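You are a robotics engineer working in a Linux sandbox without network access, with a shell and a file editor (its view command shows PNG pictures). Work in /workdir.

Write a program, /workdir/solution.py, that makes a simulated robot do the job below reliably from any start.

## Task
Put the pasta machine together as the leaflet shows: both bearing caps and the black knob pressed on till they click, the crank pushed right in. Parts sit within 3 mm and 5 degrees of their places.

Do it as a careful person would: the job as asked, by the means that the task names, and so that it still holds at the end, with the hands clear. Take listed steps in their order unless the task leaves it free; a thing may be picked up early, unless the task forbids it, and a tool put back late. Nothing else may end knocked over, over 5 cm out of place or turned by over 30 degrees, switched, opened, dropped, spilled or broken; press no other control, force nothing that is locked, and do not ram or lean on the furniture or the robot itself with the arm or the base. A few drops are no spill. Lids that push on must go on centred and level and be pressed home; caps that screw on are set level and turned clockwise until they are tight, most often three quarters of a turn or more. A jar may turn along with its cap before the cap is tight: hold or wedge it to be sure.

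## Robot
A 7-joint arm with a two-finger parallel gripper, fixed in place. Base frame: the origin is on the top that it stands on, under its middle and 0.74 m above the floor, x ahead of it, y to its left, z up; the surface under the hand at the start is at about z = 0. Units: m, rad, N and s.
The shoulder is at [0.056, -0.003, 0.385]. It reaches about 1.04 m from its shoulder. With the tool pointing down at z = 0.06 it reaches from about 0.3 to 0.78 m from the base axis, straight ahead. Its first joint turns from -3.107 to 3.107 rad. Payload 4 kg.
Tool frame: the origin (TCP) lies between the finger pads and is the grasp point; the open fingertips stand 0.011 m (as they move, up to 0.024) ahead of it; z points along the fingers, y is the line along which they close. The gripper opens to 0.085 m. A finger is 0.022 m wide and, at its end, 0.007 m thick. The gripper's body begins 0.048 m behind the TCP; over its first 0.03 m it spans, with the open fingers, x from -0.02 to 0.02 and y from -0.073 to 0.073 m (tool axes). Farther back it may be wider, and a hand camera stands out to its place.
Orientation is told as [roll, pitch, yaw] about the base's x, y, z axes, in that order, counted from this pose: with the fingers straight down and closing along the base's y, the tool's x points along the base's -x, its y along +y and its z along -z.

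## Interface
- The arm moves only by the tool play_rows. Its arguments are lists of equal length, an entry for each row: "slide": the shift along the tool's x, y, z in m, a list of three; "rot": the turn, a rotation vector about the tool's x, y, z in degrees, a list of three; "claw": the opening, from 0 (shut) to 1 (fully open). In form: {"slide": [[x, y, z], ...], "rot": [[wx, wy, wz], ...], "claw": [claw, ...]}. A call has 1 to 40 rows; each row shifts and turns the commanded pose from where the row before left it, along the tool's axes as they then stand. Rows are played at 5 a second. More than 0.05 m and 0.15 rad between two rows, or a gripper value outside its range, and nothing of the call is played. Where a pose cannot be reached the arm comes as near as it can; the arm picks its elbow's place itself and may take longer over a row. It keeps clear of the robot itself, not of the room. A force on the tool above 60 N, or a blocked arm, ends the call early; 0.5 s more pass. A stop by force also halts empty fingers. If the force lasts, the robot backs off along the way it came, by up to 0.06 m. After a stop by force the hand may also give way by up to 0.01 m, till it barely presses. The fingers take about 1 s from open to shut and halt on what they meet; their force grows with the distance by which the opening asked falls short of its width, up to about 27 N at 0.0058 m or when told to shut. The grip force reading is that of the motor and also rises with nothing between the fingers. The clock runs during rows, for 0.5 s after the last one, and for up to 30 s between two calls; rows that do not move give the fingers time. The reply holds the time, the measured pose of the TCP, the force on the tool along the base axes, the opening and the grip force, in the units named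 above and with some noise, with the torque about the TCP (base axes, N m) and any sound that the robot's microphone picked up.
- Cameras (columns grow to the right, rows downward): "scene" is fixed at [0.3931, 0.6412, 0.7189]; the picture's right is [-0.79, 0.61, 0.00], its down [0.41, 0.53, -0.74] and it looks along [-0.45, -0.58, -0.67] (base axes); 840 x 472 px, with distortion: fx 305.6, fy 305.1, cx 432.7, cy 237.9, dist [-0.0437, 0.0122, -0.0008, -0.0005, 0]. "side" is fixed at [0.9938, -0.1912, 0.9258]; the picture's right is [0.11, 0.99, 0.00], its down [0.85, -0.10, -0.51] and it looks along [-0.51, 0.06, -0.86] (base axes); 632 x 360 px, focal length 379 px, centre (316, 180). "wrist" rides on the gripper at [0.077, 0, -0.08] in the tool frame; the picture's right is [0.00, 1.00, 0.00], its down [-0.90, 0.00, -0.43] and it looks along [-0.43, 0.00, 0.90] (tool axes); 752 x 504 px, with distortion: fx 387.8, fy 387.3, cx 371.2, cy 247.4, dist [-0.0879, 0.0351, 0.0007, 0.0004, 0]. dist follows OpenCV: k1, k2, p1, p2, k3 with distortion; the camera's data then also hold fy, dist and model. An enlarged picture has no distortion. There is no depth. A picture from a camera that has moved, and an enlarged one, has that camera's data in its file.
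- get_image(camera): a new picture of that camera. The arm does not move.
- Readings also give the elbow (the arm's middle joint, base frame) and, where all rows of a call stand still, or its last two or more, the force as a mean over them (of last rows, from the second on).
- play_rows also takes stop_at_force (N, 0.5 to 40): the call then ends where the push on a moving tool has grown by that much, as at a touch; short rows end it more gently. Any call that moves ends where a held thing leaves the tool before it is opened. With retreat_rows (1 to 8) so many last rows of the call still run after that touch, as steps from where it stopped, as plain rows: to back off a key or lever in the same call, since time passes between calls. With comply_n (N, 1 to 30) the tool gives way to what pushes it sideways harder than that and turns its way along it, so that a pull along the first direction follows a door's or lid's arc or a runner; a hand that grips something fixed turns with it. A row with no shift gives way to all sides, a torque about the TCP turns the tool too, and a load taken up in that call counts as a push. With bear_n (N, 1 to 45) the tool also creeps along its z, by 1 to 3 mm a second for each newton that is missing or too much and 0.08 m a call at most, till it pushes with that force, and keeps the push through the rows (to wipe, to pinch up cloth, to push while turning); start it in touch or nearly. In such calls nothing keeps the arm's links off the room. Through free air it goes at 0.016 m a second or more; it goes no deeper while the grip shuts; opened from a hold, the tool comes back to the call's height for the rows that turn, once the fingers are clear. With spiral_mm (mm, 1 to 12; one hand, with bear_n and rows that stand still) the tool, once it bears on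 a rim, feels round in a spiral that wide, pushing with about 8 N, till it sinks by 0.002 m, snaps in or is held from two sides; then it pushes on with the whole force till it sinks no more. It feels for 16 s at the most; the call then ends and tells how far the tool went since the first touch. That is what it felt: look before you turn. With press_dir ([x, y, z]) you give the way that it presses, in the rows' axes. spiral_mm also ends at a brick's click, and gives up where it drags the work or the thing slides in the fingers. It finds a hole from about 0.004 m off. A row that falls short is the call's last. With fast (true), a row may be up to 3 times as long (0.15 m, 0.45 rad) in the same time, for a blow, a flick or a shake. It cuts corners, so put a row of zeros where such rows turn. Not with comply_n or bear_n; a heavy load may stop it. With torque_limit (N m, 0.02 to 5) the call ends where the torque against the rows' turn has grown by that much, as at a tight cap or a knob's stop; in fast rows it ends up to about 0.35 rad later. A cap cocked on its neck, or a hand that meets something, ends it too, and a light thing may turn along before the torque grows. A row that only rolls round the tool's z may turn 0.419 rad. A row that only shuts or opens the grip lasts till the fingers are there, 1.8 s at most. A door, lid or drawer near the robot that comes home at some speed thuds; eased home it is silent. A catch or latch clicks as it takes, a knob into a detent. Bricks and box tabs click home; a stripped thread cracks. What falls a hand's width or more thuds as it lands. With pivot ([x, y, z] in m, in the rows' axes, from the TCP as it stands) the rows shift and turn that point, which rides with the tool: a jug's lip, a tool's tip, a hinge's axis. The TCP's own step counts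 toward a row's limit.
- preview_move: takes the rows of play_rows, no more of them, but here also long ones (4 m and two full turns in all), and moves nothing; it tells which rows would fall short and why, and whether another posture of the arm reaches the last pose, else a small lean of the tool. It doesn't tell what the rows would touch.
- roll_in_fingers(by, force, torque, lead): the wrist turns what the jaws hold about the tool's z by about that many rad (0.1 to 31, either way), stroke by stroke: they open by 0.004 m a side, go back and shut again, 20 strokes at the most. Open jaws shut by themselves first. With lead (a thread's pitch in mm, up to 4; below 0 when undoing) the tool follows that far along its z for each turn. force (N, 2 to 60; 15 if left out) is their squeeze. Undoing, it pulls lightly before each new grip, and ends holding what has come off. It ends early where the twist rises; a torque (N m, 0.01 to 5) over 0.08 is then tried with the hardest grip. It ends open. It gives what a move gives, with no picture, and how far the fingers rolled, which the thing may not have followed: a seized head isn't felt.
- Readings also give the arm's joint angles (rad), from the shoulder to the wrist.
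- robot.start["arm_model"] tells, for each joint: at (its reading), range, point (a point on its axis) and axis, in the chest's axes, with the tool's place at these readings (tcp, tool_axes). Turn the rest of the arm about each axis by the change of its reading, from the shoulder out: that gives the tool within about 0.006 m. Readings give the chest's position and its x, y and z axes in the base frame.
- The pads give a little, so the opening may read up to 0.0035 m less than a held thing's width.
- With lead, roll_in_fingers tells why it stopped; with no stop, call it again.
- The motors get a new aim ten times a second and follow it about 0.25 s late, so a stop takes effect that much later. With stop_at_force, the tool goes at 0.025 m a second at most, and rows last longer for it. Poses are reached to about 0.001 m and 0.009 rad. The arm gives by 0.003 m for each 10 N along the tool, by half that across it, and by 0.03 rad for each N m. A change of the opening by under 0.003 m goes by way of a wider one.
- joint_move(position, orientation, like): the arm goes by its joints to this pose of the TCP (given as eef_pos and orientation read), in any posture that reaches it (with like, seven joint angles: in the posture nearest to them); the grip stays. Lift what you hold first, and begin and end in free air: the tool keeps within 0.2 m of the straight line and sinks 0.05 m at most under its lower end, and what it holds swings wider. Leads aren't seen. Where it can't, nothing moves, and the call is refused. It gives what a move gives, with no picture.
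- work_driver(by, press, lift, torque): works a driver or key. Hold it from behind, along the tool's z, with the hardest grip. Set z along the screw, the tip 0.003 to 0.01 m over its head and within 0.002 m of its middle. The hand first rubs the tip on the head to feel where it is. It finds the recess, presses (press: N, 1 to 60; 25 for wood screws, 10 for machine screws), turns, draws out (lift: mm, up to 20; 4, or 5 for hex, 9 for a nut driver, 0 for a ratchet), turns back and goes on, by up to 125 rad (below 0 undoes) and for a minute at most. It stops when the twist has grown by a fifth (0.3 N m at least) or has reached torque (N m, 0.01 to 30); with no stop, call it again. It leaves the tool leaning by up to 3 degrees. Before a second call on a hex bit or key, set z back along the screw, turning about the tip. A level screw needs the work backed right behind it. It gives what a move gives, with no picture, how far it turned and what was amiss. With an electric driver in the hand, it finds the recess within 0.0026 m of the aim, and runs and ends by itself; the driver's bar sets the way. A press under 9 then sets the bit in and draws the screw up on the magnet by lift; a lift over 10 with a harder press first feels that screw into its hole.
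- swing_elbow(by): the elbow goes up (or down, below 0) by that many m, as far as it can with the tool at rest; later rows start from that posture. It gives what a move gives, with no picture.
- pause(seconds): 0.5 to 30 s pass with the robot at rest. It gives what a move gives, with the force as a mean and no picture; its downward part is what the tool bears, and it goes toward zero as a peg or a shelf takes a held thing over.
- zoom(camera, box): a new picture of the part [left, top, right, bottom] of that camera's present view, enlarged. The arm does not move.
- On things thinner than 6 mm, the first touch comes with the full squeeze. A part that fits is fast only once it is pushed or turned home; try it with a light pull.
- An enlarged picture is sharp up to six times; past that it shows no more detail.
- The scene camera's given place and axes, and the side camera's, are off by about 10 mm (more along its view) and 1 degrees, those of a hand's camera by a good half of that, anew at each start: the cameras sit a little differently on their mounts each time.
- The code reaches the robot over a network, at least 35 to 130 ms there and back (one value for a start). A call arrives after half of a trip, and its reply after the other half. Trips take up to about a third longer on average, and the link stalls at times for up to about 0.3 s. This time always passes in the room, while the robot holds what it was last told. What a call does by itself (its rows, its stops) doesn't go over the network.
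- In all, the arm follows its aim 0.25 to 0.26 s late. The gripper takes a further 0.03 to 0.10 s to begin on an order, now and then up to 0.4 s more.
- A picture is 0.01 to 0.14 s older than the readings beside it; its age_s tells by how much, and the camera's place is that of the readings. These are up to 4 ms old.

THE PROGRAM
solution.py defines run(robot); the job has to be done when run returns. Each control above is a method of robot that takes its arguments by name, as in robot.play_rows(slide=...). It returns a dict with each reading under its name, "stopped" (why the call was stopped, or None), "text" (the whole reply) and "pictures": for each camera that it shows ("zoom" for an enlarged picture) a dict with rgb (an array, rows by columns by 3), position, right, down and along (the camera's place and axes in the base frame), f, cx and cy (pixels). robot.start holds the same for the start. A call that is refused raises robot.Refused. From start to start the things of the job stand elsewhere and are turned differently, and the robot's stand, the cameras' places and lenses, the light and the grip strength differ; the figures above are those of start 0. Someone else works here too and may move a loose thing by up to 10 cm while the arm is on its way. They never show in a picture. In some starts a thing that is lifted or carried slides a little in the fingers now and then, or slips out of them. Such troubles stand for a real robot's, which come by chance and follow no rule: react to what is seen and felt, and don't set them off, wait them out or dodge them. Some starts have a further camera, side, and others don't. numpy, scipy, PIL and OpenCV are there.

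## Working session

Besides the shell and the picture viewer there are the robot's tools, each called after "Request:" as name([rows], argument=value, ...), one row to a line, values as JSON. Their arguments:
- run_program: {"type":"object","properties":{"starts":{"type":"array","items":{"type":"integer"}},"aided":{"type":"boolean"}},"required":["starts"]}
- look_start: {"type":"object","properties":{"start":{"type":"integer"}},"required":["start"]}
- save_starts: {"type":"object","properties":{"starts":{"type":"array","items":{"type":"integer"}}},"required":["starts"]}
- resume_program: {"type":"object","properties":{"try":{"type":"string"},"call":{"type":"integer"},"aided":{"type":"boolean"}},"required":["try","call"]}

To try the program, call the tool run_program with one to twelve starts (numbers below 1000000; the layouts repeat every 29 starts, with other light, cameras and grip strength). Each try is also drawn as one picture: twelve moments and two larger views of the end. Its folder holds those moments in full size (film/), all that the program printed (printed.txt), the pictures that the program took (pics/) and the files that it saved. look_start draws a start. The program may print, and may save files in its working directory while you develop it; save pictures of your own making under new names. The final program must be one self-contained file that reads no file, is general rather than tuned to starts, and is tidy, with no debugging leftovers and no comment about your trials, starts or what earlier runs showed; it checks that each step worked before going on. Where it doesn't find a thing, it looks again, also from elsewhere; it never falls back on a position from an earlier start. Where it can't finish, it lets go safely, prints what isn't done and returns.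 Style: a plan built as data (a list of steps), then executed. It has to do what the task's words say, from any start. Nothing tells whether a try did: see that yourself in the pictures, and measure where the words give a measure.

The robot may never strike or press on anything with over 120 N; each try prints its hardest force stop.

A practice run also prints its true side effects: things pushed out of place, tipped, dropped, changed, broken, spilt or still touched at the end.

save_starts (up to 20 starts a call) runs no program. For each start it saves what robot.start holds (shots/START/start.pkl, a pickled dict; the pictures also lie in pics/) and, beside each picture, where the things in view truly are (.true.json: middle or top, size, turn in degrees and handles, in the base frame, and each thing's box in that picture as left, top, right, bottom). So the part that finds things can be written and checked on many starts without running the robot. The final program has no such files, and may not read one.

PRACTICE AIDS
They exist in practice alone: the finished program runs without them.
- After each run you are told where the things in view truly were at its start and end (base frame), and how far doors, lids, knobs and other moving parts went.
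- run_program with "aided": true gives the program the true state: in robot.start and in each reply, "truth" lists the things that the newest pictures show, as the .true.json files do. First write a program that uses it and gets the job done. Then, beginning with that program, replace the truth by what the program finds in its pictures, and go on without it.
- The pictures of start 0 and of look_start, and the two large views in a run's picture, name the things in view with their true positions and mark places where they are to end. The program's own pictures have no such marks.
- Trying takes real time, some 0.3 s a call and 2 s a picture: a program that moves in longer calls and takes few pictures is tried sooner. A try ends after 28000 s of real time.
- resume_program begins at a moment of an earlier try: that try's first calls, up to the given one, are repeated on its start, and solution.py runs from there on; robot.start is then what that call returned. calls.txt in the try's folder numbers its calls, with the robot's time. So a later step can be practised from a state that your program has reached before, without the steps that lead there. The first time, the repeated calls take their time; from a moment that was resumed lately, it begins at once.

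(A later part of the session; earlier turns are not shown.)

```bash
cd /workdir && ls -la src dev tmp | head -120 && cat build.sh && wc -l src/*
```

```text
dev:
total 76
drwxr-xr-x  2 agent agent 4096 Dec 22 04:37 .
drwxr-xr-x 10 agent agent 4096 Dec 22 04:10 ..
-rw-r--r--  1 agent agent 2922 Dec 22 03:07 base.py
-rw-r--r--  1 agent agent 4567 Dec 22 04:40 dbg.py
-rw-r--r--  1 agent agent  981 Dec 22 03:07 e1.py
-rw-r--r--  1 agent agent 2395 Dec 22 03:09 e2.py
-rw-r--r--  1 agent agent 1725 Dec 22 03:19 e3.py
-rw-r--r--  1 agent agent 4937 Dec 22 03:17 fitshape.py
-rw-r--r--  1 agent agent 4358 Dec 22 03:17 geo.py
-rw-r--r--  1 agent agent   61 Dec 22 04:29 o.py
-rw-r--r--  1 agent agent  445 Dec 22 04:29 r.py
-rw-r--r--  1 agent agent 4781 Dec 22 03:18 shapes.py
-rw-r--r--  1 agent agent 2080 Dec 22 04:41 t1.py
-rw-r--r--  1 agent agent 1355 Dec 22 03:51 t2.py
-rw-r--r--  1 agent agent 1133 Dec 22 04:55 x1.py

src:
total 76
drwxr-xr-x  2 agent agent  4096 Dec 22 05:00 .
drwxr-xr-x 10 agent agent  4096 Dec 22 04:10 ..
-rw-r--r--  1 agent agent  1974 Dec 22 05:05 10_head.py
-rw-r--r--  1 agent agent 11283 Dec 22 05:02 20_shapes.py
-rw-r--r--  1 agent agent  9235 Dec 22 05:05 30_vision.py
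-rw-r--r--  1 agent agent  7086 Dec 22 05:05 40_arm.py
-rw-r--r--  1 agent agent  6738 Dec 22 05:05 50_find.py
-rw-r--r--  1 agent agent  4173 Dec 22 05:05 60_plan.py
-rw-r--r--  1 agent agent 14866 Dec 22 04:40 70_job.py

tmp:
total 70976
drwxr-xr-x  2 agent agent     4096 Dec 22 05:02 .
drwxr-xr-x 10 agent agent     4096 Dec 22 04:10 ..
-rw-r--r--  1 agent agent  1043990 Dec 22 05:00 a.png
-rw-r--r--  1 agent agent   695355 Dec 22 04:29 b.png
-rw-r--r--  1 agent agent      396 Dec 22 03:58 b1.py
-rw-r--r--  1 agent agent     2101 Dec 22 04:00 b2.py
-rw-r--r--  1 agent agent     5181 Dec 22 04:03 ba.py
-rw-r--r--  1 agent agent  2317718 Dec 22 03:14 c.png
-rw-r--r--  1 agent agent      705 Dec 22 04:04 c1.py
-rw-r--r--  1 agent agent      353 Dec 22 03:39 c2.py
-rw-r--r--  1 agent agent      266 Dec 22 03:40 c3.py
-rw-r--r--  1 agent agent      911 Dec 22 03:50 c4.py
-rw-r--r--  1 agent agent     1156 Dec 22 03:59 cal012.pkl
-rw-r--r--  1 agent agent  2045011 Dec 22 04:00 cap_shape.png
-rw-r--r--  1 agent agent  1836796 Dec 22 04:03 crank_shape.png
-rw-r--r--  1 agent agent      522 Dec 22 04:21 d1.py
-rw-r--r--  1 agent agent      455 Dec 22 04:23 d2.py
-rw-r--r--  1 agent agent      524 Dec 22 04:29 d3.py
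-rw-r--r--  1 agent agent     8330 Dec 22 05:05 e.py
-rw-r--r--  1 agent agent      660 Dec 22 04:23 ed.py
-rw-r--r--  1 agent agent     1857 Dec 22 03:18 err.py
-rw-r--r--  1 agent agent     1371 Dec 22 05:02 f1.py
-rw-r--r--  1 agent agent     1471 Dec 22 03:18 fitparts.py
-rw-r--r--  1 agent agent      951 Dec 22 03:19 fitparts2.py
-rw-r--r--  1 agent agent     4328 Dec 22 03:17 frame_fit.pkl
-rw-r--r--  1 agent agent     4202 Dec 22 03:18 frame_fit2.pkl
-rw-r--r--  1 agent agent     2569 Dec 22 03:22 hand.py
-rw-r--r--  1 agent agent      196 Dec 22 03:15 he0.pkl
-rw-r--r--  1 agent agent  3265673 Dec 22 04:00 hopper_shape.png
-rw-r--r--  1 agent agent  1697765 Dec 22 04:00 knob_shape.png
-rw-r--r--  1 agent agent     4879 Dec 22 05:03 l1.txt
-rw-r--r--  1 agent agent     4885 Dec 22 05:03 l2.txt
-rw-r--r--  1 agent agent      908 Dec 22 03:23 lay.py
-rw-r--r--  1 agent agent  2667631 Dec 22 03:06 leaf.png
-rw-r--r--  1 agent agent      627 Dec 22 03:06 leaf.py
-rw-r--r--  1 agent agent  2721460 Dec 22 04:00 lid_shape.png
-rw-r--r--  1 agent agent        0 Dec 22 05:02 log.txt
-rw-r--r--  1 agent agent  4387334 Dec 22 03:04 m0.png
-rw-r--r--  1 agent agent  4027278 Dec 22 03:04 m15.png
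-rw-r--r--  1 agent agent      694 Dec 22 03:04 mont.py
-rw-r--r--  1 agent agent  3276251 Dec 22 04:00 noodle_shape.png
-rw-r--r--  1 agent agent   842264 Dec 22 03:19 o_cap.png
-rw-r--r--  1 agent agent   766968 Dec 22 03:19 o_crank.png
-rw-r--r--  1 agent agent   814850 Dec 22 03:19 o_hopper.png
-rw-r--r--  1 agent agent   744797 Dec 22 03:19 o_knob.png
-rw-r--r--  1 agent agent   896148 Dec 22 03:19 o_lid.png
-rw-r--r--  1 agent agent   888818 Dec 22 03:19 o_noodle.png
-rw-r--r--  1 agent agent   833175 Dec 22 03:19 o_roller.png
-rw-r--r--  1 agent agent   720578 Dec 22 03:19 o_scraper.png
-rw-r--r--  1 agent agent   832653 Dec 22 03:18 o_tray.png
-rw-r--r--  1 agent agent     1406 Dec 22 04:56 off.py
-rw-r--r--  1 agent agent  2570591 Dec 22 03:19 p0.png
-rw-r--r--  1 agent agent  2369414 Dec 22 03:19 p1.png
-rw-r--r--  1 agent agent  2407653 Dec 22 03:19 p2.png
-rw-r--r--  1 agent agent     2494 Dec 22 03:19 parts_fit.pkl
-rw-r--r--  1 agent agent     2483 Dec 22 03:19 parts_fit2.pkl
-rw-r--r--  1 agent agent  2624142 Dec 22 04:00 roller_shape.png
-rw-r--r--  1 agent agent  2525403 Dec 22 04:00 scraper_shape.png
-rw-r--r--  1 agent agent      381 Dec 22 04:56 sh.py
-rw-r--r--  1 agent agent      499 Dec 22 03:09 sheet.py
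-rw-r--r--  1 agent agent 19757206 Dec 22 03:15 sift.pkl
-rw-r--r--  1 agent agent      590 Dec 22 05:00 t.py
-rw-r--r--  1 agent agent  2871896 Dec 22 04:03 tray_shape.png
-rw-r--r--  1 agent agent     2561 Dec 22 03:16 tri.py
-rw-r--r--  1 agent agent     1222 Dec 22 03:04 truth.py
-rw-r--r--  1 agent agent      394 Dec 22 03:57 v1.py
#!/bin/bash
cd /workdir/src
cat [1-7]*.py > /workdir/solution.py
for f in "$@"; do cat /workdir/dev/$f.py >> /workdir/solution.py; done
python3 -m py_compile /workdir/solution.py
   76 src/10_head.py
  217 src/20_shapes.py
  166 src/30_vision.py
  161 src/40_arm.py
  125 src/50_find.py
   67 src/60_plan.py
  300 src/70_job.py
 1112 total
```

```bash
cd /workdir && cat src/1*.py src/20_shapes.py
```

```text
"""Puts the pasta machine together in the order of its leaflet.

Things are found by matching models of their edges to the hand camera's pictures.
Poses are 4 x 4 matrices in metres; the models' dimensions are written in millimetres.
"""
import contextlib
import functools
import itertools
from dataclasses import dataclass

import cv2
import numpy as np
from numpy.linalg import inv, norm
from scipy.ndimage import convolve1d
from scipy.spatial import ConvexHull, cKDTree
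from scipy.spatial.transform import Rotation

MM = 1e-3
X, Y, Z = 0, 1, 2
UP = np.array([0.0, 0.0, 1.0])


class Trouble(Exception):
    """Something did not go as planned."""


# ---------------------------------------------------------------- poses

def pose(place=(0, 0, 0), axes=np.eye(3)):
    T = np.eye(4)
    T[:3, :3], T[:3, 3] = axes, place
    return T


def shift(x=0.0, y=0.0, z=0.0):
    return pose(np.array([x, y, z]) * MM)


def turn(axis, degrees):
    return pose(axes=Rotation.from_rotvec(np.eye(3)[axis] * np.radians(degrees)).as_matrix())


def from_vector(v):
    """The pose with this shift and rotation vector, or a stack of such poses."""
    T = np.zeros((*v.shape[:-1], 4, 4))
    T[..., :3, :3], T[..., :3, 3], T[..., 3, 3] = Rotation.from_rotvec(v[..., 3:]).as_matrix(), v[..., :3], 1
    return T


def to_vector(T):
    return np.r_[T[:3, 3], Rotation.from_matrix(T[:3, :3]).as_rotvec()]


def carry(T, points):
    return points @ T[:3, :3].T + T[:3, 3]


def apart(A, B):
    """Distance in mm and angle in degrees between two poses."""
    v = to_vector(inv(A) @ B)
    return norm(v[:3]) / MM, np.degrees(norm(v[3:]))


def between(A, B, share):
    v = to_vector(inv(A) @ B)
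    return A @ from_vector(v * share)


def spread(x, y, z, roll, pitch, yaw):
    """Standard deviations of a pose, given in mm and degrees."""
    return np.r_[np.array([x, y, z]) * MM, np.radians([roll, pitch, yaw])]


def wrap(angle):
    return (angle + np.pi) % (2 * np.pi) - np.pi


# ---------------------------------------------------------------- shapes

def box(x0, x1, y0, y1, z0, z1, rounding=0.0):
    corners = np.array(list(itertools.product((x0, x1), (y0, y1), (z0, z1))), float)
    if not rounding:
        return corners
    fan = np.array([c for c in itertools.product(range(5), repeat=3) if sum(c) == 4], float)
    fan /= norm(fan, axis=1)[:, None]
    side = np.sign(corners - corners.mean(0))
    return (corners[:, None] + rounding * side[:, None] * (fan - 1)).reshape(-1, 3)


def ring(axis, a, b, at, radius):
    t = np.linspace(0, 2 * np.pi, 24, endpoint=False)
    return np.insert(np.c_[a + radius * np.cos(t), b + radius * np.sin(t)], axis, at, axis=1)


def rod(axis, a, b, *profile):
    return np.vstack([ring(axis, a, b, at, radius) for at, radius in profile])


def both_ends(*solids):
    return [solid * [side, 1, 1] for solid in solids for side in (-1, 1)]


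def both_sides(*solids):
    return [solid * [1, side, 1] for solid in solids for side in (-1, 1)]


def skin(solids, step=8.0):
    """Points over convex solids, for checking clearances."""
    points = []
    for solid in solids:
        corners = solid[::1 + len(solid) // 17]
        points += [np.linspace(a, b, int(norm(b - a) / step) + 2) for a, b in itertools.combinations(corners, 2)]
    points = np.vstack([*solids, *points])
    return points[np.unique(np.round(points / (step / 2)), axis=0, return_index=True)[1]] * MM


class Shape:
    """Convex solids, and outlines drawn on their faces, with all their edges. `painted` solids show the colour."""

    def __init__(self, colour, solids, outlines=(), painted=None, creased=True):
        self.colour, self.solids = colour, solids
        self.paint = skin([solid - np.clip(0.5 * (solid - solid.mean(0)), -5, 5) for solid in painted or solids])
        self.planes, edges = [], []
        for index, points in enumerate(solids):
            hull = ConvexHull(points * MM)
            faces = hull.equations
            self.planes.append(faces[np.unique(faces.round(5), axis=0, return_index=True)[1]])
            for f, neighbours in enumerate(hull.neighbors):
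                for corner, g in enumerate(neighbours):
                    if g > f and faces[f, :3] @ faces[g, :3] < 0.9999:
                        ends = hull.points[np.delete(hull.simplices[f], corner)]
                        edges.append((*ends, faces[f], faces[g], index))
        for points, normal in outlines:
            face = np.r_[normal, -points[0] @ normal * MM]
            edges += [(a * MM, b * MM, face, face, -1) for a, b in zip(points, np.roll(points, 1, 0))]
        self.start, self.end, self.left, self.right, self.owner = map(np.array, zip(*edges))
        self.sharp = creased & (np.sum(self.left[:, :3] * self.right[:, :3], 1) < 0.8) | (self.owner < 0)
        self.skin = skin(solids)
        self.boxes = np.array([[points.min(0), points.max(0)] for points in solids]) * MM
        self.corners = box(*np.c_[self.boxes[:, 0].min(0), self.boxes[:, 1].max(0)].ravel())

    def hides(self, eye, points, owner=None):
        """Which of the points the shape hides from the eye, all in the shape's own axes."""
        rays = points - eye
        end = 1 - 0.4 * MM / norm(rays, axis=1)
        hidden = np.zeros(len(points), bool)
        for index, (planes, limits) in enumerate(zip(self.planes, self.boxes)):
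            with np.errstate(divide='ignore', invalid='ignore'):
                slab = (limits[:, None] - eye) / rays
                near = np.flatnonzero(slab.min(0).max(1) < np.minimum(slab.max(0).min(1), end))
                if owner is not None:
                    near = near[owner[near] != index]
                slope = rays[near] @ planes[:, :3].T
                cut = -(planes @ np.r_[eye, 1] + 1e-5) / slope
            enter = np.where(slope < 0, cut, 0).max(1)
            leave = np.where(slope >= 0, cut, np.inf).min(1)
            hidden[near] |= enter < np.minimum(leave, end[near])
        return hidden

    def visible_edges(self, eye, step):
        """Points along the edges that the eye sees, their directions, and which are contours."""
        left, right = self.left @ np.r_[eye, 1] > 0, self.right @ np.r_[eye, 1] > 0
        seen = np.flatnonzero((left ^ right) | (left & right & self.sharp))
        lengths = norm(self.end[seen] - self.start[seen], axis=1)
        total = np.cumsum(lengths)
        at = np.arange(step / 2, total[-1], step)
        i = np.searchsorted(total, at)
        edge = seen[i]
        along = (self.end[edge] - self.start[edge]) / lengths[i, None]
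        points = self.end[edge] - along * (total[i] - at)[:, None]
        free = ~self.hides(eye, points, self.owner[edge])
        return points[free], along[free], (left ^ right)[edge][free]

    def distance(self, points, limit):
        """About how near the points come to the shape, up to `limit`."""
        points = points[np.all((points > self.corners[0] - limit) & (points < self.corners[-1] + limit), 1)]
        for planes, (low, high) in zip(self.planes, self.boxes):
            outside = np.maximum(low - points, points - high)
            to_box = norm(np.maximum(outside, 0), axis=1) + np.minimum(outside.max(1), 0)
            near = to_box < limit
            if near.any():
                limit = min(limit, np.maximum(to_box[near], (points[near] @ planes[:, :3].T + planes[:, 3]).max(1)).min())
        return limit


def frame_shape():
    """The origin is on the table between the cheeks; +x is the crank's side and -y the front."""
    red = [box(-142.7, -100.4, -21.8, 21.8, 50, 94.6, 4),
           *both_ends(box(76.3, 92, -35.8, 35.8, 10.1, 65.9), box(76.3, 92, -8.1, 8.1, 65.9, 114.7),
                      *both_sides(box(76.3, 92, 18.9, 35.8, 65.9, 114.7)), box(91.9, 100.9, -37.6, 37.6, 9.9, 114.7, 2.7))]
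    steel = [box(-104.8, 104.8, -99.6, 59.6, 0, 10.1, 2.1), *both_sides(box(-59.6, 59.6, 29.1, 32.9, 9, 11.8, 1.3)),
             rod(Z, -125, 0, (94.6, 3.9), (105, 3.9), (106.6, 3.1)), rod(X, -13.5, 95, (100.9, 13), (124.3, 13), (125, 11.8)),
             *both_ends(box(79.5, 98.8, -83.8, -35.8, 52.9, 65), rod(Z, 89, -72, (65, 3.9), (80.7, 3.9), (82.9, 2.8)))]
    label = np.array([[-44.9, -93, 10.1], [44.9, -93, 10.1], [44.9, -77.2, 10.1], [-44.9, -77.2, 10.1]])
    return Shape('red', red + steel, [(label, UP), (ring(X, -13.5, 95, 125, 5.2), np.eye(3)[X])], painted=red)


def tray_shape():
    def level(z, radius):
        corner = ring(Z, 0, 0, z, radius)[:7] + [68.3, 22.5, 0]
        return np.vstack([corner, corner[::-1] * [-1, 1, 1], corner * [-1, -1, 1], corner[::-1] * [1, -1, 1]])
    body = np.vstack([level(0, 2.4), level(0.9, 4.3), level(2.8, 5.3), level(18.7, 5.3), level(19.7, 4.7)])
    return Shape('green', [body], [(level(19.7, 2.9), UP)])


def scraper_shape():
    blade = np.vstack([box(-74, 74, -8, 8, 0, 10), box(-74, 74, -2.4, 2.4, 0, 16.4)])
    block = np.vstack([box(76.6, 90.8, -4.8, 4.8, 1.5, 23.9), box(76.6, 90.8, -3.4, 3.4, 0, 1.5)])
    return Shape('pale', [blade, box(-76.6, 76.6, -4.5, 4.5, 1.5, 13.8), *both_ends(block)])


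def roller_shape():
    return Shape('pale', [rod(X, 0, 0, (-74.6, 12.5), (74.6, 12.5)),
                          *both_ends(rod(X, 0, 0, (74.6, 4.9), (88.9, 4.9), (90.8, 3.9)))])


def cap_shape():
    leg = np.vstack([box(-7, 7, 8.8, 18.2, 2.9, 13.9), box(-7, 7, 10, 16.9, 0, 2.9)])
    return Shape('black', [box(-7.6, 7.6, -26.8, 26.8, 13.9, 29.9, 1.3), *both_sides(leg),
                           rod(Z, 0, 0, (29.9, 3.8), (39.8, 3.8), (41.9, 2.6))])


def hopper_shape():
    slope = ((17.9, 0), (26.9, 45.9))
    side = np.array([[x, y - wall, z] for x in (-69.1, 69.1) for y, z in slope for wall in (0, 2.7)])
    end = np.array([[x, y * s, z] for x in (69.1, 71.9) for y, z in slope for s in (-1, 1)])
    holes = [(hole, UP) for hole in both_ends(ring(Z, 84.1, 0, 23.7, 4.5))]
    return Shape('pale', [*both_sides(side), *both_ends(end, box(71.9, 95, -12, 12, 18.2, 23.7))], holes)


def lid_shape():
    return Shape('orange', [box(-72.8, 72.8, -27.7, 27.7, 7.2, 10.4), box(-67.5, 67.5, -20.6, 20.6, 0, 7.2),
                            rod(Z, 0, 0, (10.4, 7.7), (17.2, 7.7)),
                            rod(Z, 0, 0, (17.2, 7.7), (19.6, 10.9), (30.6, 10.9), (32, 10.2))])


def noodle_shape():
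    holes = [(hole, UP) for hole in both_ends(ring(Z, 88.9, 0, 32.5, 4.6))]
    red = both_ends(box(66.5, 74.8, -23.7, 23.7, 0, 50.6, 2.8))
    steel = [box(-66.5, 66.5, -21.3, 21.3, 0, 35.8), *both_sides(box(-67, 67, 21.3, 24, 0, 44.5)),
             *both_ends(box(74.8, 99.8, -10.9, 10.9, 25, 32.5))]
    return Shape('red', red + steel, holes, painted=both_ends(box(66.5, 74.8, -23.7, 23.7, 40, 50.6)))


def crank_shape():
    """The tip is at the origin, the shaft lies along +x and the arm along +y."""
    def bend(x, y, start):
        angles = np.linspace(start, start + 90, 5)
        return np.vstack([carry(pose((x, y, 0)) @ turn(Z, angle), ring(Y, 5.2, 0, 0, 4.9)) for angle in angles])
    steel = [rod(X, 0, 0, (0, 3.9), (0.9, 4.9), (54, 4.9)), rod(Y, 55.8, 0, (2, 4.9), (66, 4.9)),
             rod(X, 67.9, 0, (58, 4.9), (69, 4.9)), bend(50.6, 5.2, -90), bend(61, 62.7, 90)]
    handle = rod(X, 67.9, 0, (68.4, 7.8), (101.6, 11), (124.2, 9.1), (125.6, 7.8))
    return Shape('pale', [*steel, handle], painted=steel, creased=False)


def knob_shape():
    return Shape('black', [rod(Z, 0, 0, (0, 16), (18.4, 16), (19.6, 15.3))])


def leaflet_shape():
    """A card that leans back on a prop; the origin is the middle of its foot."""
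    def strip(x0, x1, low, high):
        return np.array([[x, 153 * up + back, 265 * up] for x in (x0, x1) for up in (low, high) for back in (0, 2)])
    prism = np.array([[x, y, z] for x in (-210, 210) for y, z in ((0, 0), (153, 265), (193, 0))])
    return Shape('pale', [prism], painted=[strip(-210, 210, 0, 0.04), *both_ends(strip(195, 210, 0, 1))])


def stand_shape():
    """The robot's own foot, plate and pole."""
    return Shape('black', [box(-96, 118, -134, 218, 66, 98), rod(Z, 0, 40, (0, 110), (66, 110)),
                           rod(Z, 60, 0, (98, 50), (440, 50)), rod(Z, -56, 178, (98, 32), (1200, 32))])


def finger_reach(gap):
    """How far the fingertips stand ahead of the TCP at this opening; both in mm."""
    return min(24.0, np.sqrt(57 ** 2 - (gap / 2 - 5) ** 2) - 32)


def hand_solids(gap):
    """The fingers with their linkage, the hand's body, its camera and the wrist, in tool axes."""
    def slab(half_width, *outline):
        return np.array([[x, y, z] for x in (-half_width, half_width) for y, z in outline])
    y, tip = gap / 2, finger_reach(gap)
    finger = slab(11, (y, tip), (y + 7, tip), (y + 13, tip - 30), (y + 13, tip - 38), (y, tip - 38))
    knuckle = slab(14, (y, tip - 38), (y + 15, tip - 34), (y + 32, tip - 48), (y + 32, tip - 57))
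    outer = slab(17, (y + 19, tip - 51), (y + 32, tip - 51), (69, tip - 97), (55, tip - 106))
    inner = slab(19.5, (y + 2, tip - 42), (y + 13, tip - 42), (19, -78), (7, -78))
    return [*both_sides(finger, knuckle, outer, inner), box(-30, 30, -40, 40, -110, -63),
            box(-60, -30, -21, 21, -122, -76), box(66, 100, -18, 18, -110, -74),
            box(40, 92, -46, 46, -172, -140), rod(Z, 0, 0, (-350, 47), (-110, 45))]
```

```bash
cd /workdir && cat src/30_vision.py src/40_arm.py src/50_find.py
```

```text
# ---------------------------------------------------------------- matching shapes to pictures

CAMERA_AT = np.array([77, 0, -80]) * MM


class Picture:
    """A picture with its camera. For the hand's camera, `mount` corrects the stated pose."""

    def __init__(self, data, tool=None, gap=85, mount=np.eye(4)):
        u, _, v = np.linalg.svd(np.array([data['right'], data['down'], data['along']]).T)
        self.stated = pose(data['position'] if tool is None else carry(tool, CAMERA_AT), u @ v)
        self.pose = self.stated @ mount
        self.focal = np.array([data['f'], data.get('fy', data['f'])])
        self.centre = np.array([data['cx'], data['cy']]) - 0.5
        self.distortion = data.get('dist', np.zeros(5))
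        self.rgb = np.asarray(data['rgb'])
        self.size = np.array(self.rgb.shape[1::-1])
        self.tones = cv2.GaussianBlur(np.sqrt(self.rgb.astype(np.float32) * 255), (0, 0), 0.8)
        self.free = np.zeros(self.rgb.shape[:2], np.uint8)
        self.free[3:-3, 3:-3] = 1
        for solid in hand_solids(gap)[:8] if tool is not None else ():
            self.blank(carry(tool, solid * MM))

    @property
    def eye(self):
        return self.pose[:3, 3]

    def project(self, points):
        q = (points - self.eye) @ self.pose[:3, :3]
        x, y = np.moveaxis(q[..., :2] / np.maximum(q[..., 2:], MM), -1, 0)
        k1, k2, p1, p2, k3 = self.distortion
        r = np.minimum(x * x + y * y, 2.5)
        gain = 1 + r * (k1 + r * (k2 + r * k3))
        bent = np.stack([x * gain + 2 * p1 * x * y + p2 * (r + 2 * x * x),
                         y * gain + 2 * p2 * x * y + p1 * (r + 2 * y * y)], -1)
        return np.clip(bent * self.focal + self.centre, -5000, 5000)

    def blank(self, corners):
        """Leaves out the part of the picture that a convex solid covers."""
        outline = cv2.convexHull(self.project(corners).astype(np.int32))
        cv2.fillConvexPoly(self.free, outline, 0)
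        cv2.polylines(self.free, [outline], True, 0, 13)

    def cover(self, shape, T):
        """The pixels that a shape at this pose covers."""
        mask = np.zeros_like(self.free)
        for solid in shape.solids:
            corners = carry(T, solid * MM)
            if ((corners - self.eye) @ self.pose[:3, 2]).min() > 0.02:
                cv2.fillConvexPoly(mask, cv2.convexHull(np.rint(self.project(corners)).astype(np.int32)), 1)
        return mask

    def lookup(self, image, pixels, *layer):
        u = np.clip(np.rint(pixels).astype(int), 0, self.size - 1)
        return image[(*layer, u[..., 1], u[..., 0])]


    def edges_across(self, pixels, normals, reach):
        """Clearness and exact offset of the edges met at each half pixel along the normals."""
        steps = np.arange(-reach - 1, reach + 1.01, 0.5)
        profile = 0
        for side in (-2, -1, 0, 1, 2):
            line = pixels + side * normals[:, ::-1] * [-1, 1]
            at = (line[:, None] + steps[:, None] * normals[:, None]).astype(np.float32)
            profile = profile + cv2.remap(self.tones, at, None, cv2.INTER_LINEAR, borderMode=cv2.BORDER_REPLICATE) / 5
        slope = norm(profile[:, 2:] - profile[:, :-2], axis=2)
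        before, here, after = slope[:, :-2], slope[:, 1:-1], slope[:, 2:]
        strength = np.where((here >= before) & (here > after), here, 0) ** 2
        beside = 0.25 * (before - after) / np.minimum(before - 2 * here + after, -1e-6)
        return strength / (strength + 6 ** 2), steps[2:-2] + np.clip(beside, -0.25, 0.25)


def outline_in(picture, shape, T, others, step):
    """The shape's edge points that are in plain view, in base axes."""
    points, along, contour = shape.visible_edges(carry(inv(T), picture.eye), step)
    points, along = carry(T, points), along @ T[:3, :3].T
    seen = picture.lookup(picture.free, picture.project(points)) > 0
    for other, where in others:
        back = inv(where)
        seen[seen] = ~other.hides(carry(back, picture.eye), carry(back, points[seen]))
    if seen.sum() < 10:
        raise Trouble('it is out of sight')
    return points[seen], along[seen], contour[seen]


class Match:
    """The edges that a picture shows within `reach` pixels of where a shape's edges should be."""

    def __init__(self, picture, shape, T, others, reach):
        scale = picture.focal[0] / norm(picture.eye - carry(T, shape.corners.mean(0)))
        self.points, along, contour = outline_in(picture, shape, T, others, 5 / scale)
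        self.worth = np.where(contour, 1, 0.4)
        pixels = picture.project(self.points)
        gradient = np.stack([picture.project(self.points + 1e-5 * axis) - pixels for axis in np.eye(3)], 2) / 1e-5
        tangent = np.einsum('nij,nj->ni', gradient, along)
        normal = tangent[:, ::-1] * [-1, 1] / (norm(tangent, axis=1)[:, None] + 1e-9)
        self.pull = np.einsum('ni,nij->nj', normal, gradient)
        self.clear, self.offsets = picture.edges_across(pixels, normal, reach)
        self.hit = ((self.clear > 0.2) & (np.abs(self.offsets) < max(1.2, 0.5 * MM * scale))).any(1)
        self.support = np.average(self.hit, weights=self.worth)

    def rows(self, axes):
        """How far each edge point moves in the picture as the shape shifts along and turns about these axes."""
        return np.c_[self.pull @ axes[:3, :3], np.cross(self.points - axes[:3, 3], self.pull) @ axes[:3, :3]]


def align(matches, rows, doubt, state, trials, blurs):
    """The step that best lays the edge points on edges, reached from each of the trial steps."""
    clear, offsets, worth = (np.concatenate([getattr(m, key) for m in matches]) for key in ('clear', 'offsets', 'worth'))
    point, middle = np.arange(len(rows)), clear.shape[1] // 2
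    for blur in blurs:
        kernel = np.exp(-0.5 * (np.arange(-6 * int(blur + 1), 6 * int(blur + 1) + 1) / (2 * blur)) ** 2)
        mass, moment = (convolve1d(a, kernel, axis=1, mode='constant') for a in (clear, clear * offsets))
        for _ in range(5):
            at = np.clip(np.rint(2 * trials @ rows.T).astype(int) + middle, 0, 2 * middle)
            found = mass[point, at] + 1e-9
            weight = worth * found / (found + 0.3) / (1 + blur) ** 2
            normal = (rows.T * weight[:, None]) @ rows + np.diag(doubt ** -2.0)
            pull = (weight * moment[point, at] / found) @ rows - state / doubt ** 2
            trials = np.linalg.solve(normal, pull[..., None])[..., 0]
    fitness = np.log(found + 0.3) @ worth - 2 * np.sum(((state + trials) / doubt) ** 2, 1)
    return trials[np.argmax(fitness)]


def refine(pictures, shape, T, others, axes, doubt, wide=True):
    """Moves the pose, within `doubt` about the given axes, till the edges match. Gives pose and support."""
    random, change = np.random.default_rng(0), np.eye(4)
    rounds = [(40, 80, 1.0, (4, 2.5, 1.5)), (14, 30, 0.3, (2.5, 1.5, 1))] if wide else []
    for reach, count, share, blurs in rounds + [(6, 1, 0, (1.5, 1)), (4, 1, 0, (1, 0.7))]:
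        matches = [Match(picture, shape, axes @ change @ inv(axes) @ T, others, reach) for picture in pictures]
        trials = random.normal(size=(count, 6)) * doubt * share
        trials[0] = 0
        rows = np.vstack([match.rows(axes) for match in matches])
        change = from_vector(align(matches, rows, doubt, to_vector(change), trials, blurs)) @ change
    return axes @ change @ inv(axes) @ T, np.mean([match.support for match in matches])




def confirm(pictures, shape, T, others, axes, little, much):
    """The pose refined within `little` doubt, unless one within `much` doubt fits clearly better."""
    near, near_support = refine(pictures, shape, T, others, axes, little, wide=False)
    far, far_support = refine(pictures, shape, T, others, axes, much)
    note('confirm', near_support, to_vector(inv(axes) @ near @ inv(T) @ axes), far_support, to_vector(inv(axes) @ far @ inv(T) @ axes))
    return (far, far_support) if far_support > near_support + 0.06 else (near, near_support)


def calibrate(pictures, shape, T, others, mount):
    """Finds the pose of a shape on the table and the hand camera's true mount from several views."""
    poses = [refine([picture], shape, T, others, T, spread(7, 7, 7, 0.7, 0.7, 1.2))[0] for picture in pictures]
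    doubt = np.r_[spread(20, 20, 0.1, 0.01, 0.01, 5), spread(5, 5, 8, 0.6, 0.6, 0.6)]
    for _ in range(4):
        matches = [Match(picture, shape, own, others, 5) for picture, own in zip(pictures, poses)]
        rows = np.vstack([np.c_[match.rows(T), -match.rows(picture.pose)] for picture, match in zip(pictures, matches)])
        state = np.r_[T[2, 3] * UP, np.cross(UP, -T[2, :3]), to_vector(mount)]
        if poses[0] is T:
            step = align(matches, rows, doubt, state, np.zeros((1, 12)), (1.5, 1, 0.7))
        else:
            offsets = np.concatenate([match.rows(T) @ to_vector(inv(T) @ own) for match, own in zip(matches, poses)])
            step = np.linalg.solve(rows.T @ rows + np.diag(doubt ** -2.0), rows.T @ offsets - state / doubt ** 2)
        T, mount = T @ from_vector(step[:6]), mount @ from_vector(step[6:])
        poses = [T] * len(pictures)
        for picture in pictures:
            picture.pose = picture.stated @ mount
    return T, mount, min(match.support for match in matches)

# ---------------------------------------------------------------- the arm

SHOULDER = np.array([0.06, 0.0, 0.385])
UPPER_ARM, FOREARM, WRIST_TO_TCP = 0.4208, 0.3143, 0.3095
WRIST_RANGE = (0.256, 0.722)
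STRAIGHT_WRIST = 0.2
JOINT_RANGE = np.array([[-2.6, 2.6], [-0.25, 2.0], [0.1, 2.5], [-1.9, 1.9], [-STRAIGHT_WRIST, 1.95], [-2.95, 2.95]])
TOOL_DOWN = turn(X, 180)


def wrist_of(T):
    return T[:3, 3] - WRIST_TO_TCP * T[:3, 2]


def joints_for(T):
    """The six joint angles that reach a tool pose with the elbow straight up."""
    x, y, z = wrist_of(T) - SHOULDER
    span = np.clip(norm([x, y, z]), 0.2, UPPER_ARM + FOREARM - 1e-4)
    elbow = np.arccos((span ** 2 - UPPER_ARM ** 2 - FOREARM ** 2) / (2 * UPPER_ARM * FOREARM))
    lean = np.arctan2(np.hypot(x, y), z) - np.arctan2(FOREARM * np.sin(elbow), UPPER_ARM + FOREARM * np.cos(elbow))
    heading = np.arctan2(y, x)
    W = Rotation.from_euler('ZY', [heading, lean + elbow]).as_matrix().T @ T[:3, :3]
    twist, bend, roll = np.arctan2(W[1, 2], W[0, 2]), np.arccos(np.clip(W[2, 2], -1, 1)), np.arctan2(-W[2, 1], W[2, 0])
    if bend < STRAIGHT_WRIST and abs(twist) > np.pi / 2:
        twist, bend, roll = wrap(twist + np.pi), -bend, wrap(roll + np.pi)
    return np.array([heading, lean, elbow, twist, bend, roll])


def tool_at(joints):
    heading, lean, elbow, twist, bend, roll = np.degrees(joints)
    return (pose(SHOULDER) @ turn(Z, heading) @ turn(Y, lean) @ pose(UP * UPPER_ARM) @ turn(Y, elbow)
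            @ pose(UP * FOREARM) @ turn(Z, twist) @ turn(Y, bend) @ turn(Z, roll + 180) @ pose(UP * WRIST_TO_TCP))


def reachable(T):
    joints = joints_for(T)
    twist, bend, roll = joints[3:]
    return (WRIST_RANGE[0] <= norm(wrist_of(T) - SHOULDER) <= WRIST_RANGE[1]
            and np.all((JOINT_RANGE[:, 0] <= joints) & (joints <= JOINT_RANGE[:, 1]))
            and (bend > STRAIGHT_WRIST or abs(twist + roll) < JOINT_RANGE[5, 1]))


def within_reach(T):
    return reachable(T) and reachable(pose(UP * 0.05) @ T)


def strain(T):
    """How awkward the wrist's posture is."""
    twist, bend, roll = joints_for(T)[3:]
    return abs(roll) / 3 + (max(0, abs(twist) - 1) if bend > STRAIGHT_WRIST else 0.8 + 2 * (STRAIGHT_WRIST - bend))


def raised(T, height):
    """The pose lifted to at least this height, and drawn in or pushed out to stay within reach."""
    T = pose(UP * max(0.0, height - T[2, 3])) @ T
    x, y, z = wrist_of(T) - SHOULDER
    near, far = np.sqrt(np.maximum(np.square(WRIST_RANGE) - z * z, 0.04))
    return pose(np.array([x, y, 0]) * (np.clip(np.hypot(x, y), near + 1e-4, far - 1e-4) / np.hypot(x, y) - 1)) @ T


def straight(A, B, step=20.0, angle=6.0):
    """Poses from A to B along a line, at most `step` mm and `angle` degrees apart."""
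    distance, turned = apart(A, B)
    count = int(np.ceil(max(distance / step, turned / angle, 1e-6)))
    return [between(A, B, (i + 1) / count) for i in range(count)]


def swung(A, B):
    """Poses from A to B as the joints turn evenly, easing in and out."""
    a, b = joints_for(A), joints_for(B)
    coarse = [tool_at(a + (b - a) * share) for share in np.linspace(0, 1, 9)]
    length = np.sum([apart(p, q) for p, q in zip(coarse, coarse[1:])], 0)
    count = int(max(length[0] / 26, length[1] / 5, np.abs(b - a).max() / 0.1)) + 2
    shares = np.linspace(0, 1, count + 1)[1:-1]
    return [tool_at(a + (b - a) * (s - 0.08 * np.sin(2 * np.pi * s))) for s in shares] + [B]


class Arm:
    """Plays poses as rows and keeps track of the pose that was last commanded."""

    def __init__(self, robot):
        self.robot, self.clicked = robot, False
        self.read(robot.start)
        self.aim = self.tool
        self.claw = min(1.0, self.gap / 85)

    def read(self, reply):
        self.reply = reply
        self.tool = pose(reply['eef_pos'], Rotation.from_euler('xyz', reply['orientation']).as_matrix()) @ turn(Y, 180)
        self.gap = reply['finger_gap'] / MM
        self.clicked |= 'heard:' in reply['text'] and 'snap' in reply['text']

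    def call(self, control, **arguments):
        try:
            self.read(getattr(self.robot, control)(**arguments))
        except self.robot.Refused as refusal:
            raise Trouble(f'the robot refused: {refusal}') from None
        if self.reply['stopped']:
            self.aim = self.tool
            if 'left the tool' in self.reply['stopped']:
                raise Trouble('it slipped out of the fingers')
        return bool(self.reply['stopped'])

    def play(self, path, **options):
        """Follows the poses. Tells whether the arm was stopped on the way."""
        poses = []
        for T in path:
            poses += straight(poses[-1] if poses else self.aim, T, 45, 8)
        for first in range(0, len(poses), 40):
            part = poses[first:first + 40]
            steps = np.array([to_vector(inv(a) @ b) for a, b in zip([self.aim, *part], part)])
            if self.call('play_rows', slide=steps[:, :3].tolist(), rot=np.degrees(steps[:, 3:]).tolist(),
                         claw=[self.claw] * len(part), **options):
                return True
            self.aim = part[-1]
        return False

    def go(self, path):
        if self.play(path):
            raise Trouble('the arm was ' + self.reply['stopped'].split(';')[0])
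        if apart(self.tool, self.aim)[0] > 12:
            self.aim = self.tool
            raise Trouble('the arm fell short')

    def feel(self, goal, pace, force):
        """Goes straight to the goal, `pace` mm a row. Tells whether a touch stopped it."""
        return self.play(straight(self.aim, goal, pace, 1), stop_at_force=force)

    def settle(self, T, tolerance=0.5, tries=4):
        """Goes to a pose close by and nudges the tool till it is there."""
        self.go(straight(self.aim, T, 8, 3))
        for _ in range(tries):
            distance, angle = apart(self.tool, T)
            if distance < tolerance and angle < 0.6 * tolerance:
                break
            self.aim = between(self.aim, self.tool, 0.7)
            self.go([T])

    def swing(self, path):
        """Follows a long path in stages, as the elbow strays sideways whenever the hand leans."""
        leans = [np.prod(np.sin(joints_for(T)[3:5])) for T in path]
        first = 0
        for end in range(1, len(path) + 1):
            if end == len(path) or abs(leans[end] - leans[first]) > 0.2:
                self.go(path[first:end])
                self.raise_elbow()
                first = end

    def raise_elbow(self):
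        outward, elbow = wrist_of(self.tool) - SHOULDER, self.reply['elbow'] - SHOULDER
        if abs(np.cross(outward, elbow)[Z]) > 0.08 * norm(outward[:2]):
            note('elbow', np.cross(outward, elbow)[Z] / norm(outward[:2]), np.array(self.reply['joint angles']))
            self.call('swing_elbow', by=0.3)
            note('raised', np.array(self.reply['joint angles']), to_vector(inv(self.aim) @ self.tool), self.reply['text'])
            self.aim = self.tool

    def fingers(self, gap):
        self.claw = float(np.clip(gap / 85, 0, 1))
        self.play([self.aim])



# ---------------------------------------------------------------- finding things on the table

CELL, MARGIN = 4 * MM, 70
CELLS = np.stack(np.meshgrid(np.arange(-0.1, 1.0, CELL), np.arange(-0.8, 0.8, CELL), 0, indexing='ij'), -1)[:, :, 0]
ROUGHLY_ON_TABLE = spread(4, 4, 1, 0.2, 0.2, 3)


def chroma(picture):
    """Logarithms of red over green, of blue over green, and of green."""
    red, green, blue = np.moveaxis(np.log(cv2.GaussianBlur(picture.rgb.astype(np.float32), (0, 0), 0.7) + 4), 2, 0)
    return np.dstack([red - green, blue - green, green])


def table_tint(picture):
    """The colour of the table before the robot, against which all other colours are told."""
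    places = np.array([carry(pose(SHOULDER * [1, 1, 0]) @ turn(Z, bearing), np.array([distance, 0, 0]))
                       for distance in np.linspace(0.15, 0.35, 12) for bearing in range(-40, 40, 2)])
    pixels = picture.project(places)
    return np.median(picture.lookup(chroma(picture), pixels[picture.lookup(picture.free, pixels) > 0]), 0)[:2]


def colour_masks(picture, tint):
    """How surely each pixel has each of the parts' colours, from -1 to 1."""
    red, blue, light = np.moveaxis(chroma(picture) - np.float32([*tint, 0]), 2, 0)
    wood = (np.hypot(red, blue) < 0.07) & (picture.free > 0)
    light = light - np.median(light[wood] if wood.sum() > 2000 else light)
    grey = np.minimum(blue - red - 0.19, red + 0.38) / 0.06
    margins = {'pale': np.minimum(grey, (light + 0.55) / 0.15), 'black': np.minimum(grey, (-0.25 - light) / 0.15),
               'green': (-0.33 - red) / 0.08, 'red': np.minimum(red - 0.3, red + 2 * blue - 0.3) / 0.1,
               'orange': np.minimum(red - blue - 0.17, 0.6 - red - 2 * blue) / 0.06}
    return {colour: np.clip(margin, -1, 1) for colour, margin in margins.items()}


def paint_and_halo(shape, rest):
    """Points that show the colour of a thing lying this way, and points just beside it that do not."""
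    paint, bulk = carry(rest, shape.paint), carry(rest, shape.skin)
    beside = bulk[:, None] + ring(Z, 0, 0, 0, 8)[::3] * MM
    beside = beside[cKDTree(bulk[:, :2]).query(beside[..., :2])[0] > 6 * MM]
    beside = beside[cKDTree(paint).query(beside)[0] < 20 * MM]
    random = np.random.default_rng(0)
    return random.permutation(paint)[:120], random.permutation(beside)[:120]


class Survey:
    """Finds things in some pictures of the table, leaving out what is already accounted for."""

    def __init__(self, pictures, tint, known):
        self.pictures, self.known = pictures, []
        self.masks = {picture: colour_masks(picture, tint) for picture in pictures}
        self.open = {picture: picture.free.copy() for picture in pictures}
        self.pixels, self.layers = {}, {}
        for shape, T in known:
            self.account_for(shape, T)

    def account_for(self, shape, T):
        self.known.append((shape, T))
        self.layers.clear()
        for picture in self.pictures:
            self.open[picture][picture.cover(shape, T) > 0] = 0

    def layer(self, colour, level):
        """For each cell at this level above the table, how surely the pictures show the colour there."""
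        if level not in self.pixels:
            self.pixels[level] = [np.float32(picture.project(CELLS + UP * level * CELL)) for picture in self.pictures]
        if (colour, level) not in self.layers:
            votes, voters = 0, 1e-3
            for picture, pixels in zip(self.pictures, self.pixels[level]):
                seen = cv2.remap(self.open[picture], pixels, None, cv2.INTER_NEAREST)
                votes += seen * cv2.remap(self.masks[picture][colour], pixels, None, cv2.INTER_LINEAR)
                voters += seen
            self.layers[colour, level] = np.pad(np.float32(votes / voters), MARGIN)
        return self.layers[colour, level]

    def guesses(self, shape, rest, span):
        """The few poses in which the thing would cover its colour best."""
        def mean(points, yaw):
            cells = np.rint(carry(turn(Z, yaw), points) / CELL).astype(int) + [MARGIN, MARGIN, 0]
            return sum(self.layer(shape.colour, level)[i:i + rows, j:j + columns] for i, j, level in cells) / len(cells)
        rows, columns = CELLS.shape[:2]
        paint, halo = paint_and_halo(shape, rest)
        yaws = np.arange(0, span, max(3, 0.7 / norm(np.ptp(paint[:, :2], axis=0))))
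        scores = np.array([mean(paint, yaw) for yaw in yaws])
        scores = np.where(scores > 0.2, scores - [mean(halo, yaw) for yaw in yaws], 0)
        for _ in range(4):
            k, i, j = np.unravel_index(scores.argmax(), scores.shape)
            if scores[k, i, j] > 0.4:
                yield pose(CELLS[i, j]) @ turn(Z, yaws[k]) @ rest
            scores[np.abs(wrap(np.radians(yaws - yaws[k]) * 360 / span)) < 0.5, max(i - 4, 0):i + 5, max(j - 4, 0):j + 5] = 0

    def showing(self, shape, T):
        """The pictures in which a good part of the thing is in view."""
        paint = carry(T, shape.paint)
        pictures = [p for p in self.pictures if p.lookup(self.open[p], p.project(paint)).mean() > 0.3]
        if not pictures:
            raise Trouble('it is out of sight')
        return pictures

    def likeness(self, shape, T):
        """How well the pictures show the thing's colour and its outline at this pose, each from 0 to 1."""
        colours, edges = [], []
        for picture in self.showing(shape, T):
            pixels = picture.project(carry(T, shape.paint))
            pixels = pixels[picture.lookup(self.open[picture], pixels) > 0]
            colours.append(picture.lookup(self.masks[picture][shape.colour], pixels) > -0.3)
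            match = Match(picture, shape, T, self.known, 4)
            inside = cv2.erode(picture.cover(shape, T), np.ones((5, 5), np.uint8))
            edges.append(match.hit[picture.lookup(inside, picture.project(match.points)) == 0])
        return np.concatenate(colours).mean(), np.concatenate(edges).mean()

    def find(self, shape, rests=(np.eye(4),), span=360):
        """Where the thing lies, in one of its ways of resting, or None."""
        best, found = 1.45, None
        for T in (T for rest in rests for T in self.guesses(shape, rest, span)):
            middle = pose(carry(T, shape.corners.mean(0)))
            with contextlib.suppress(Trouble):
                T = refine(self.showing(shape, T), shape, T, self.known, middle, ROUGHLY_ON_TABLE)[0]
                colour, outline = self.likeness(shape, T)
                if colour + outline > best and min(colour, outline) > 0.5:
                    best, found = colour + outline, T
        note('find', shape.colour, best, found)
        if found is not None:
            self.account_for(shape, found)
        return found
```

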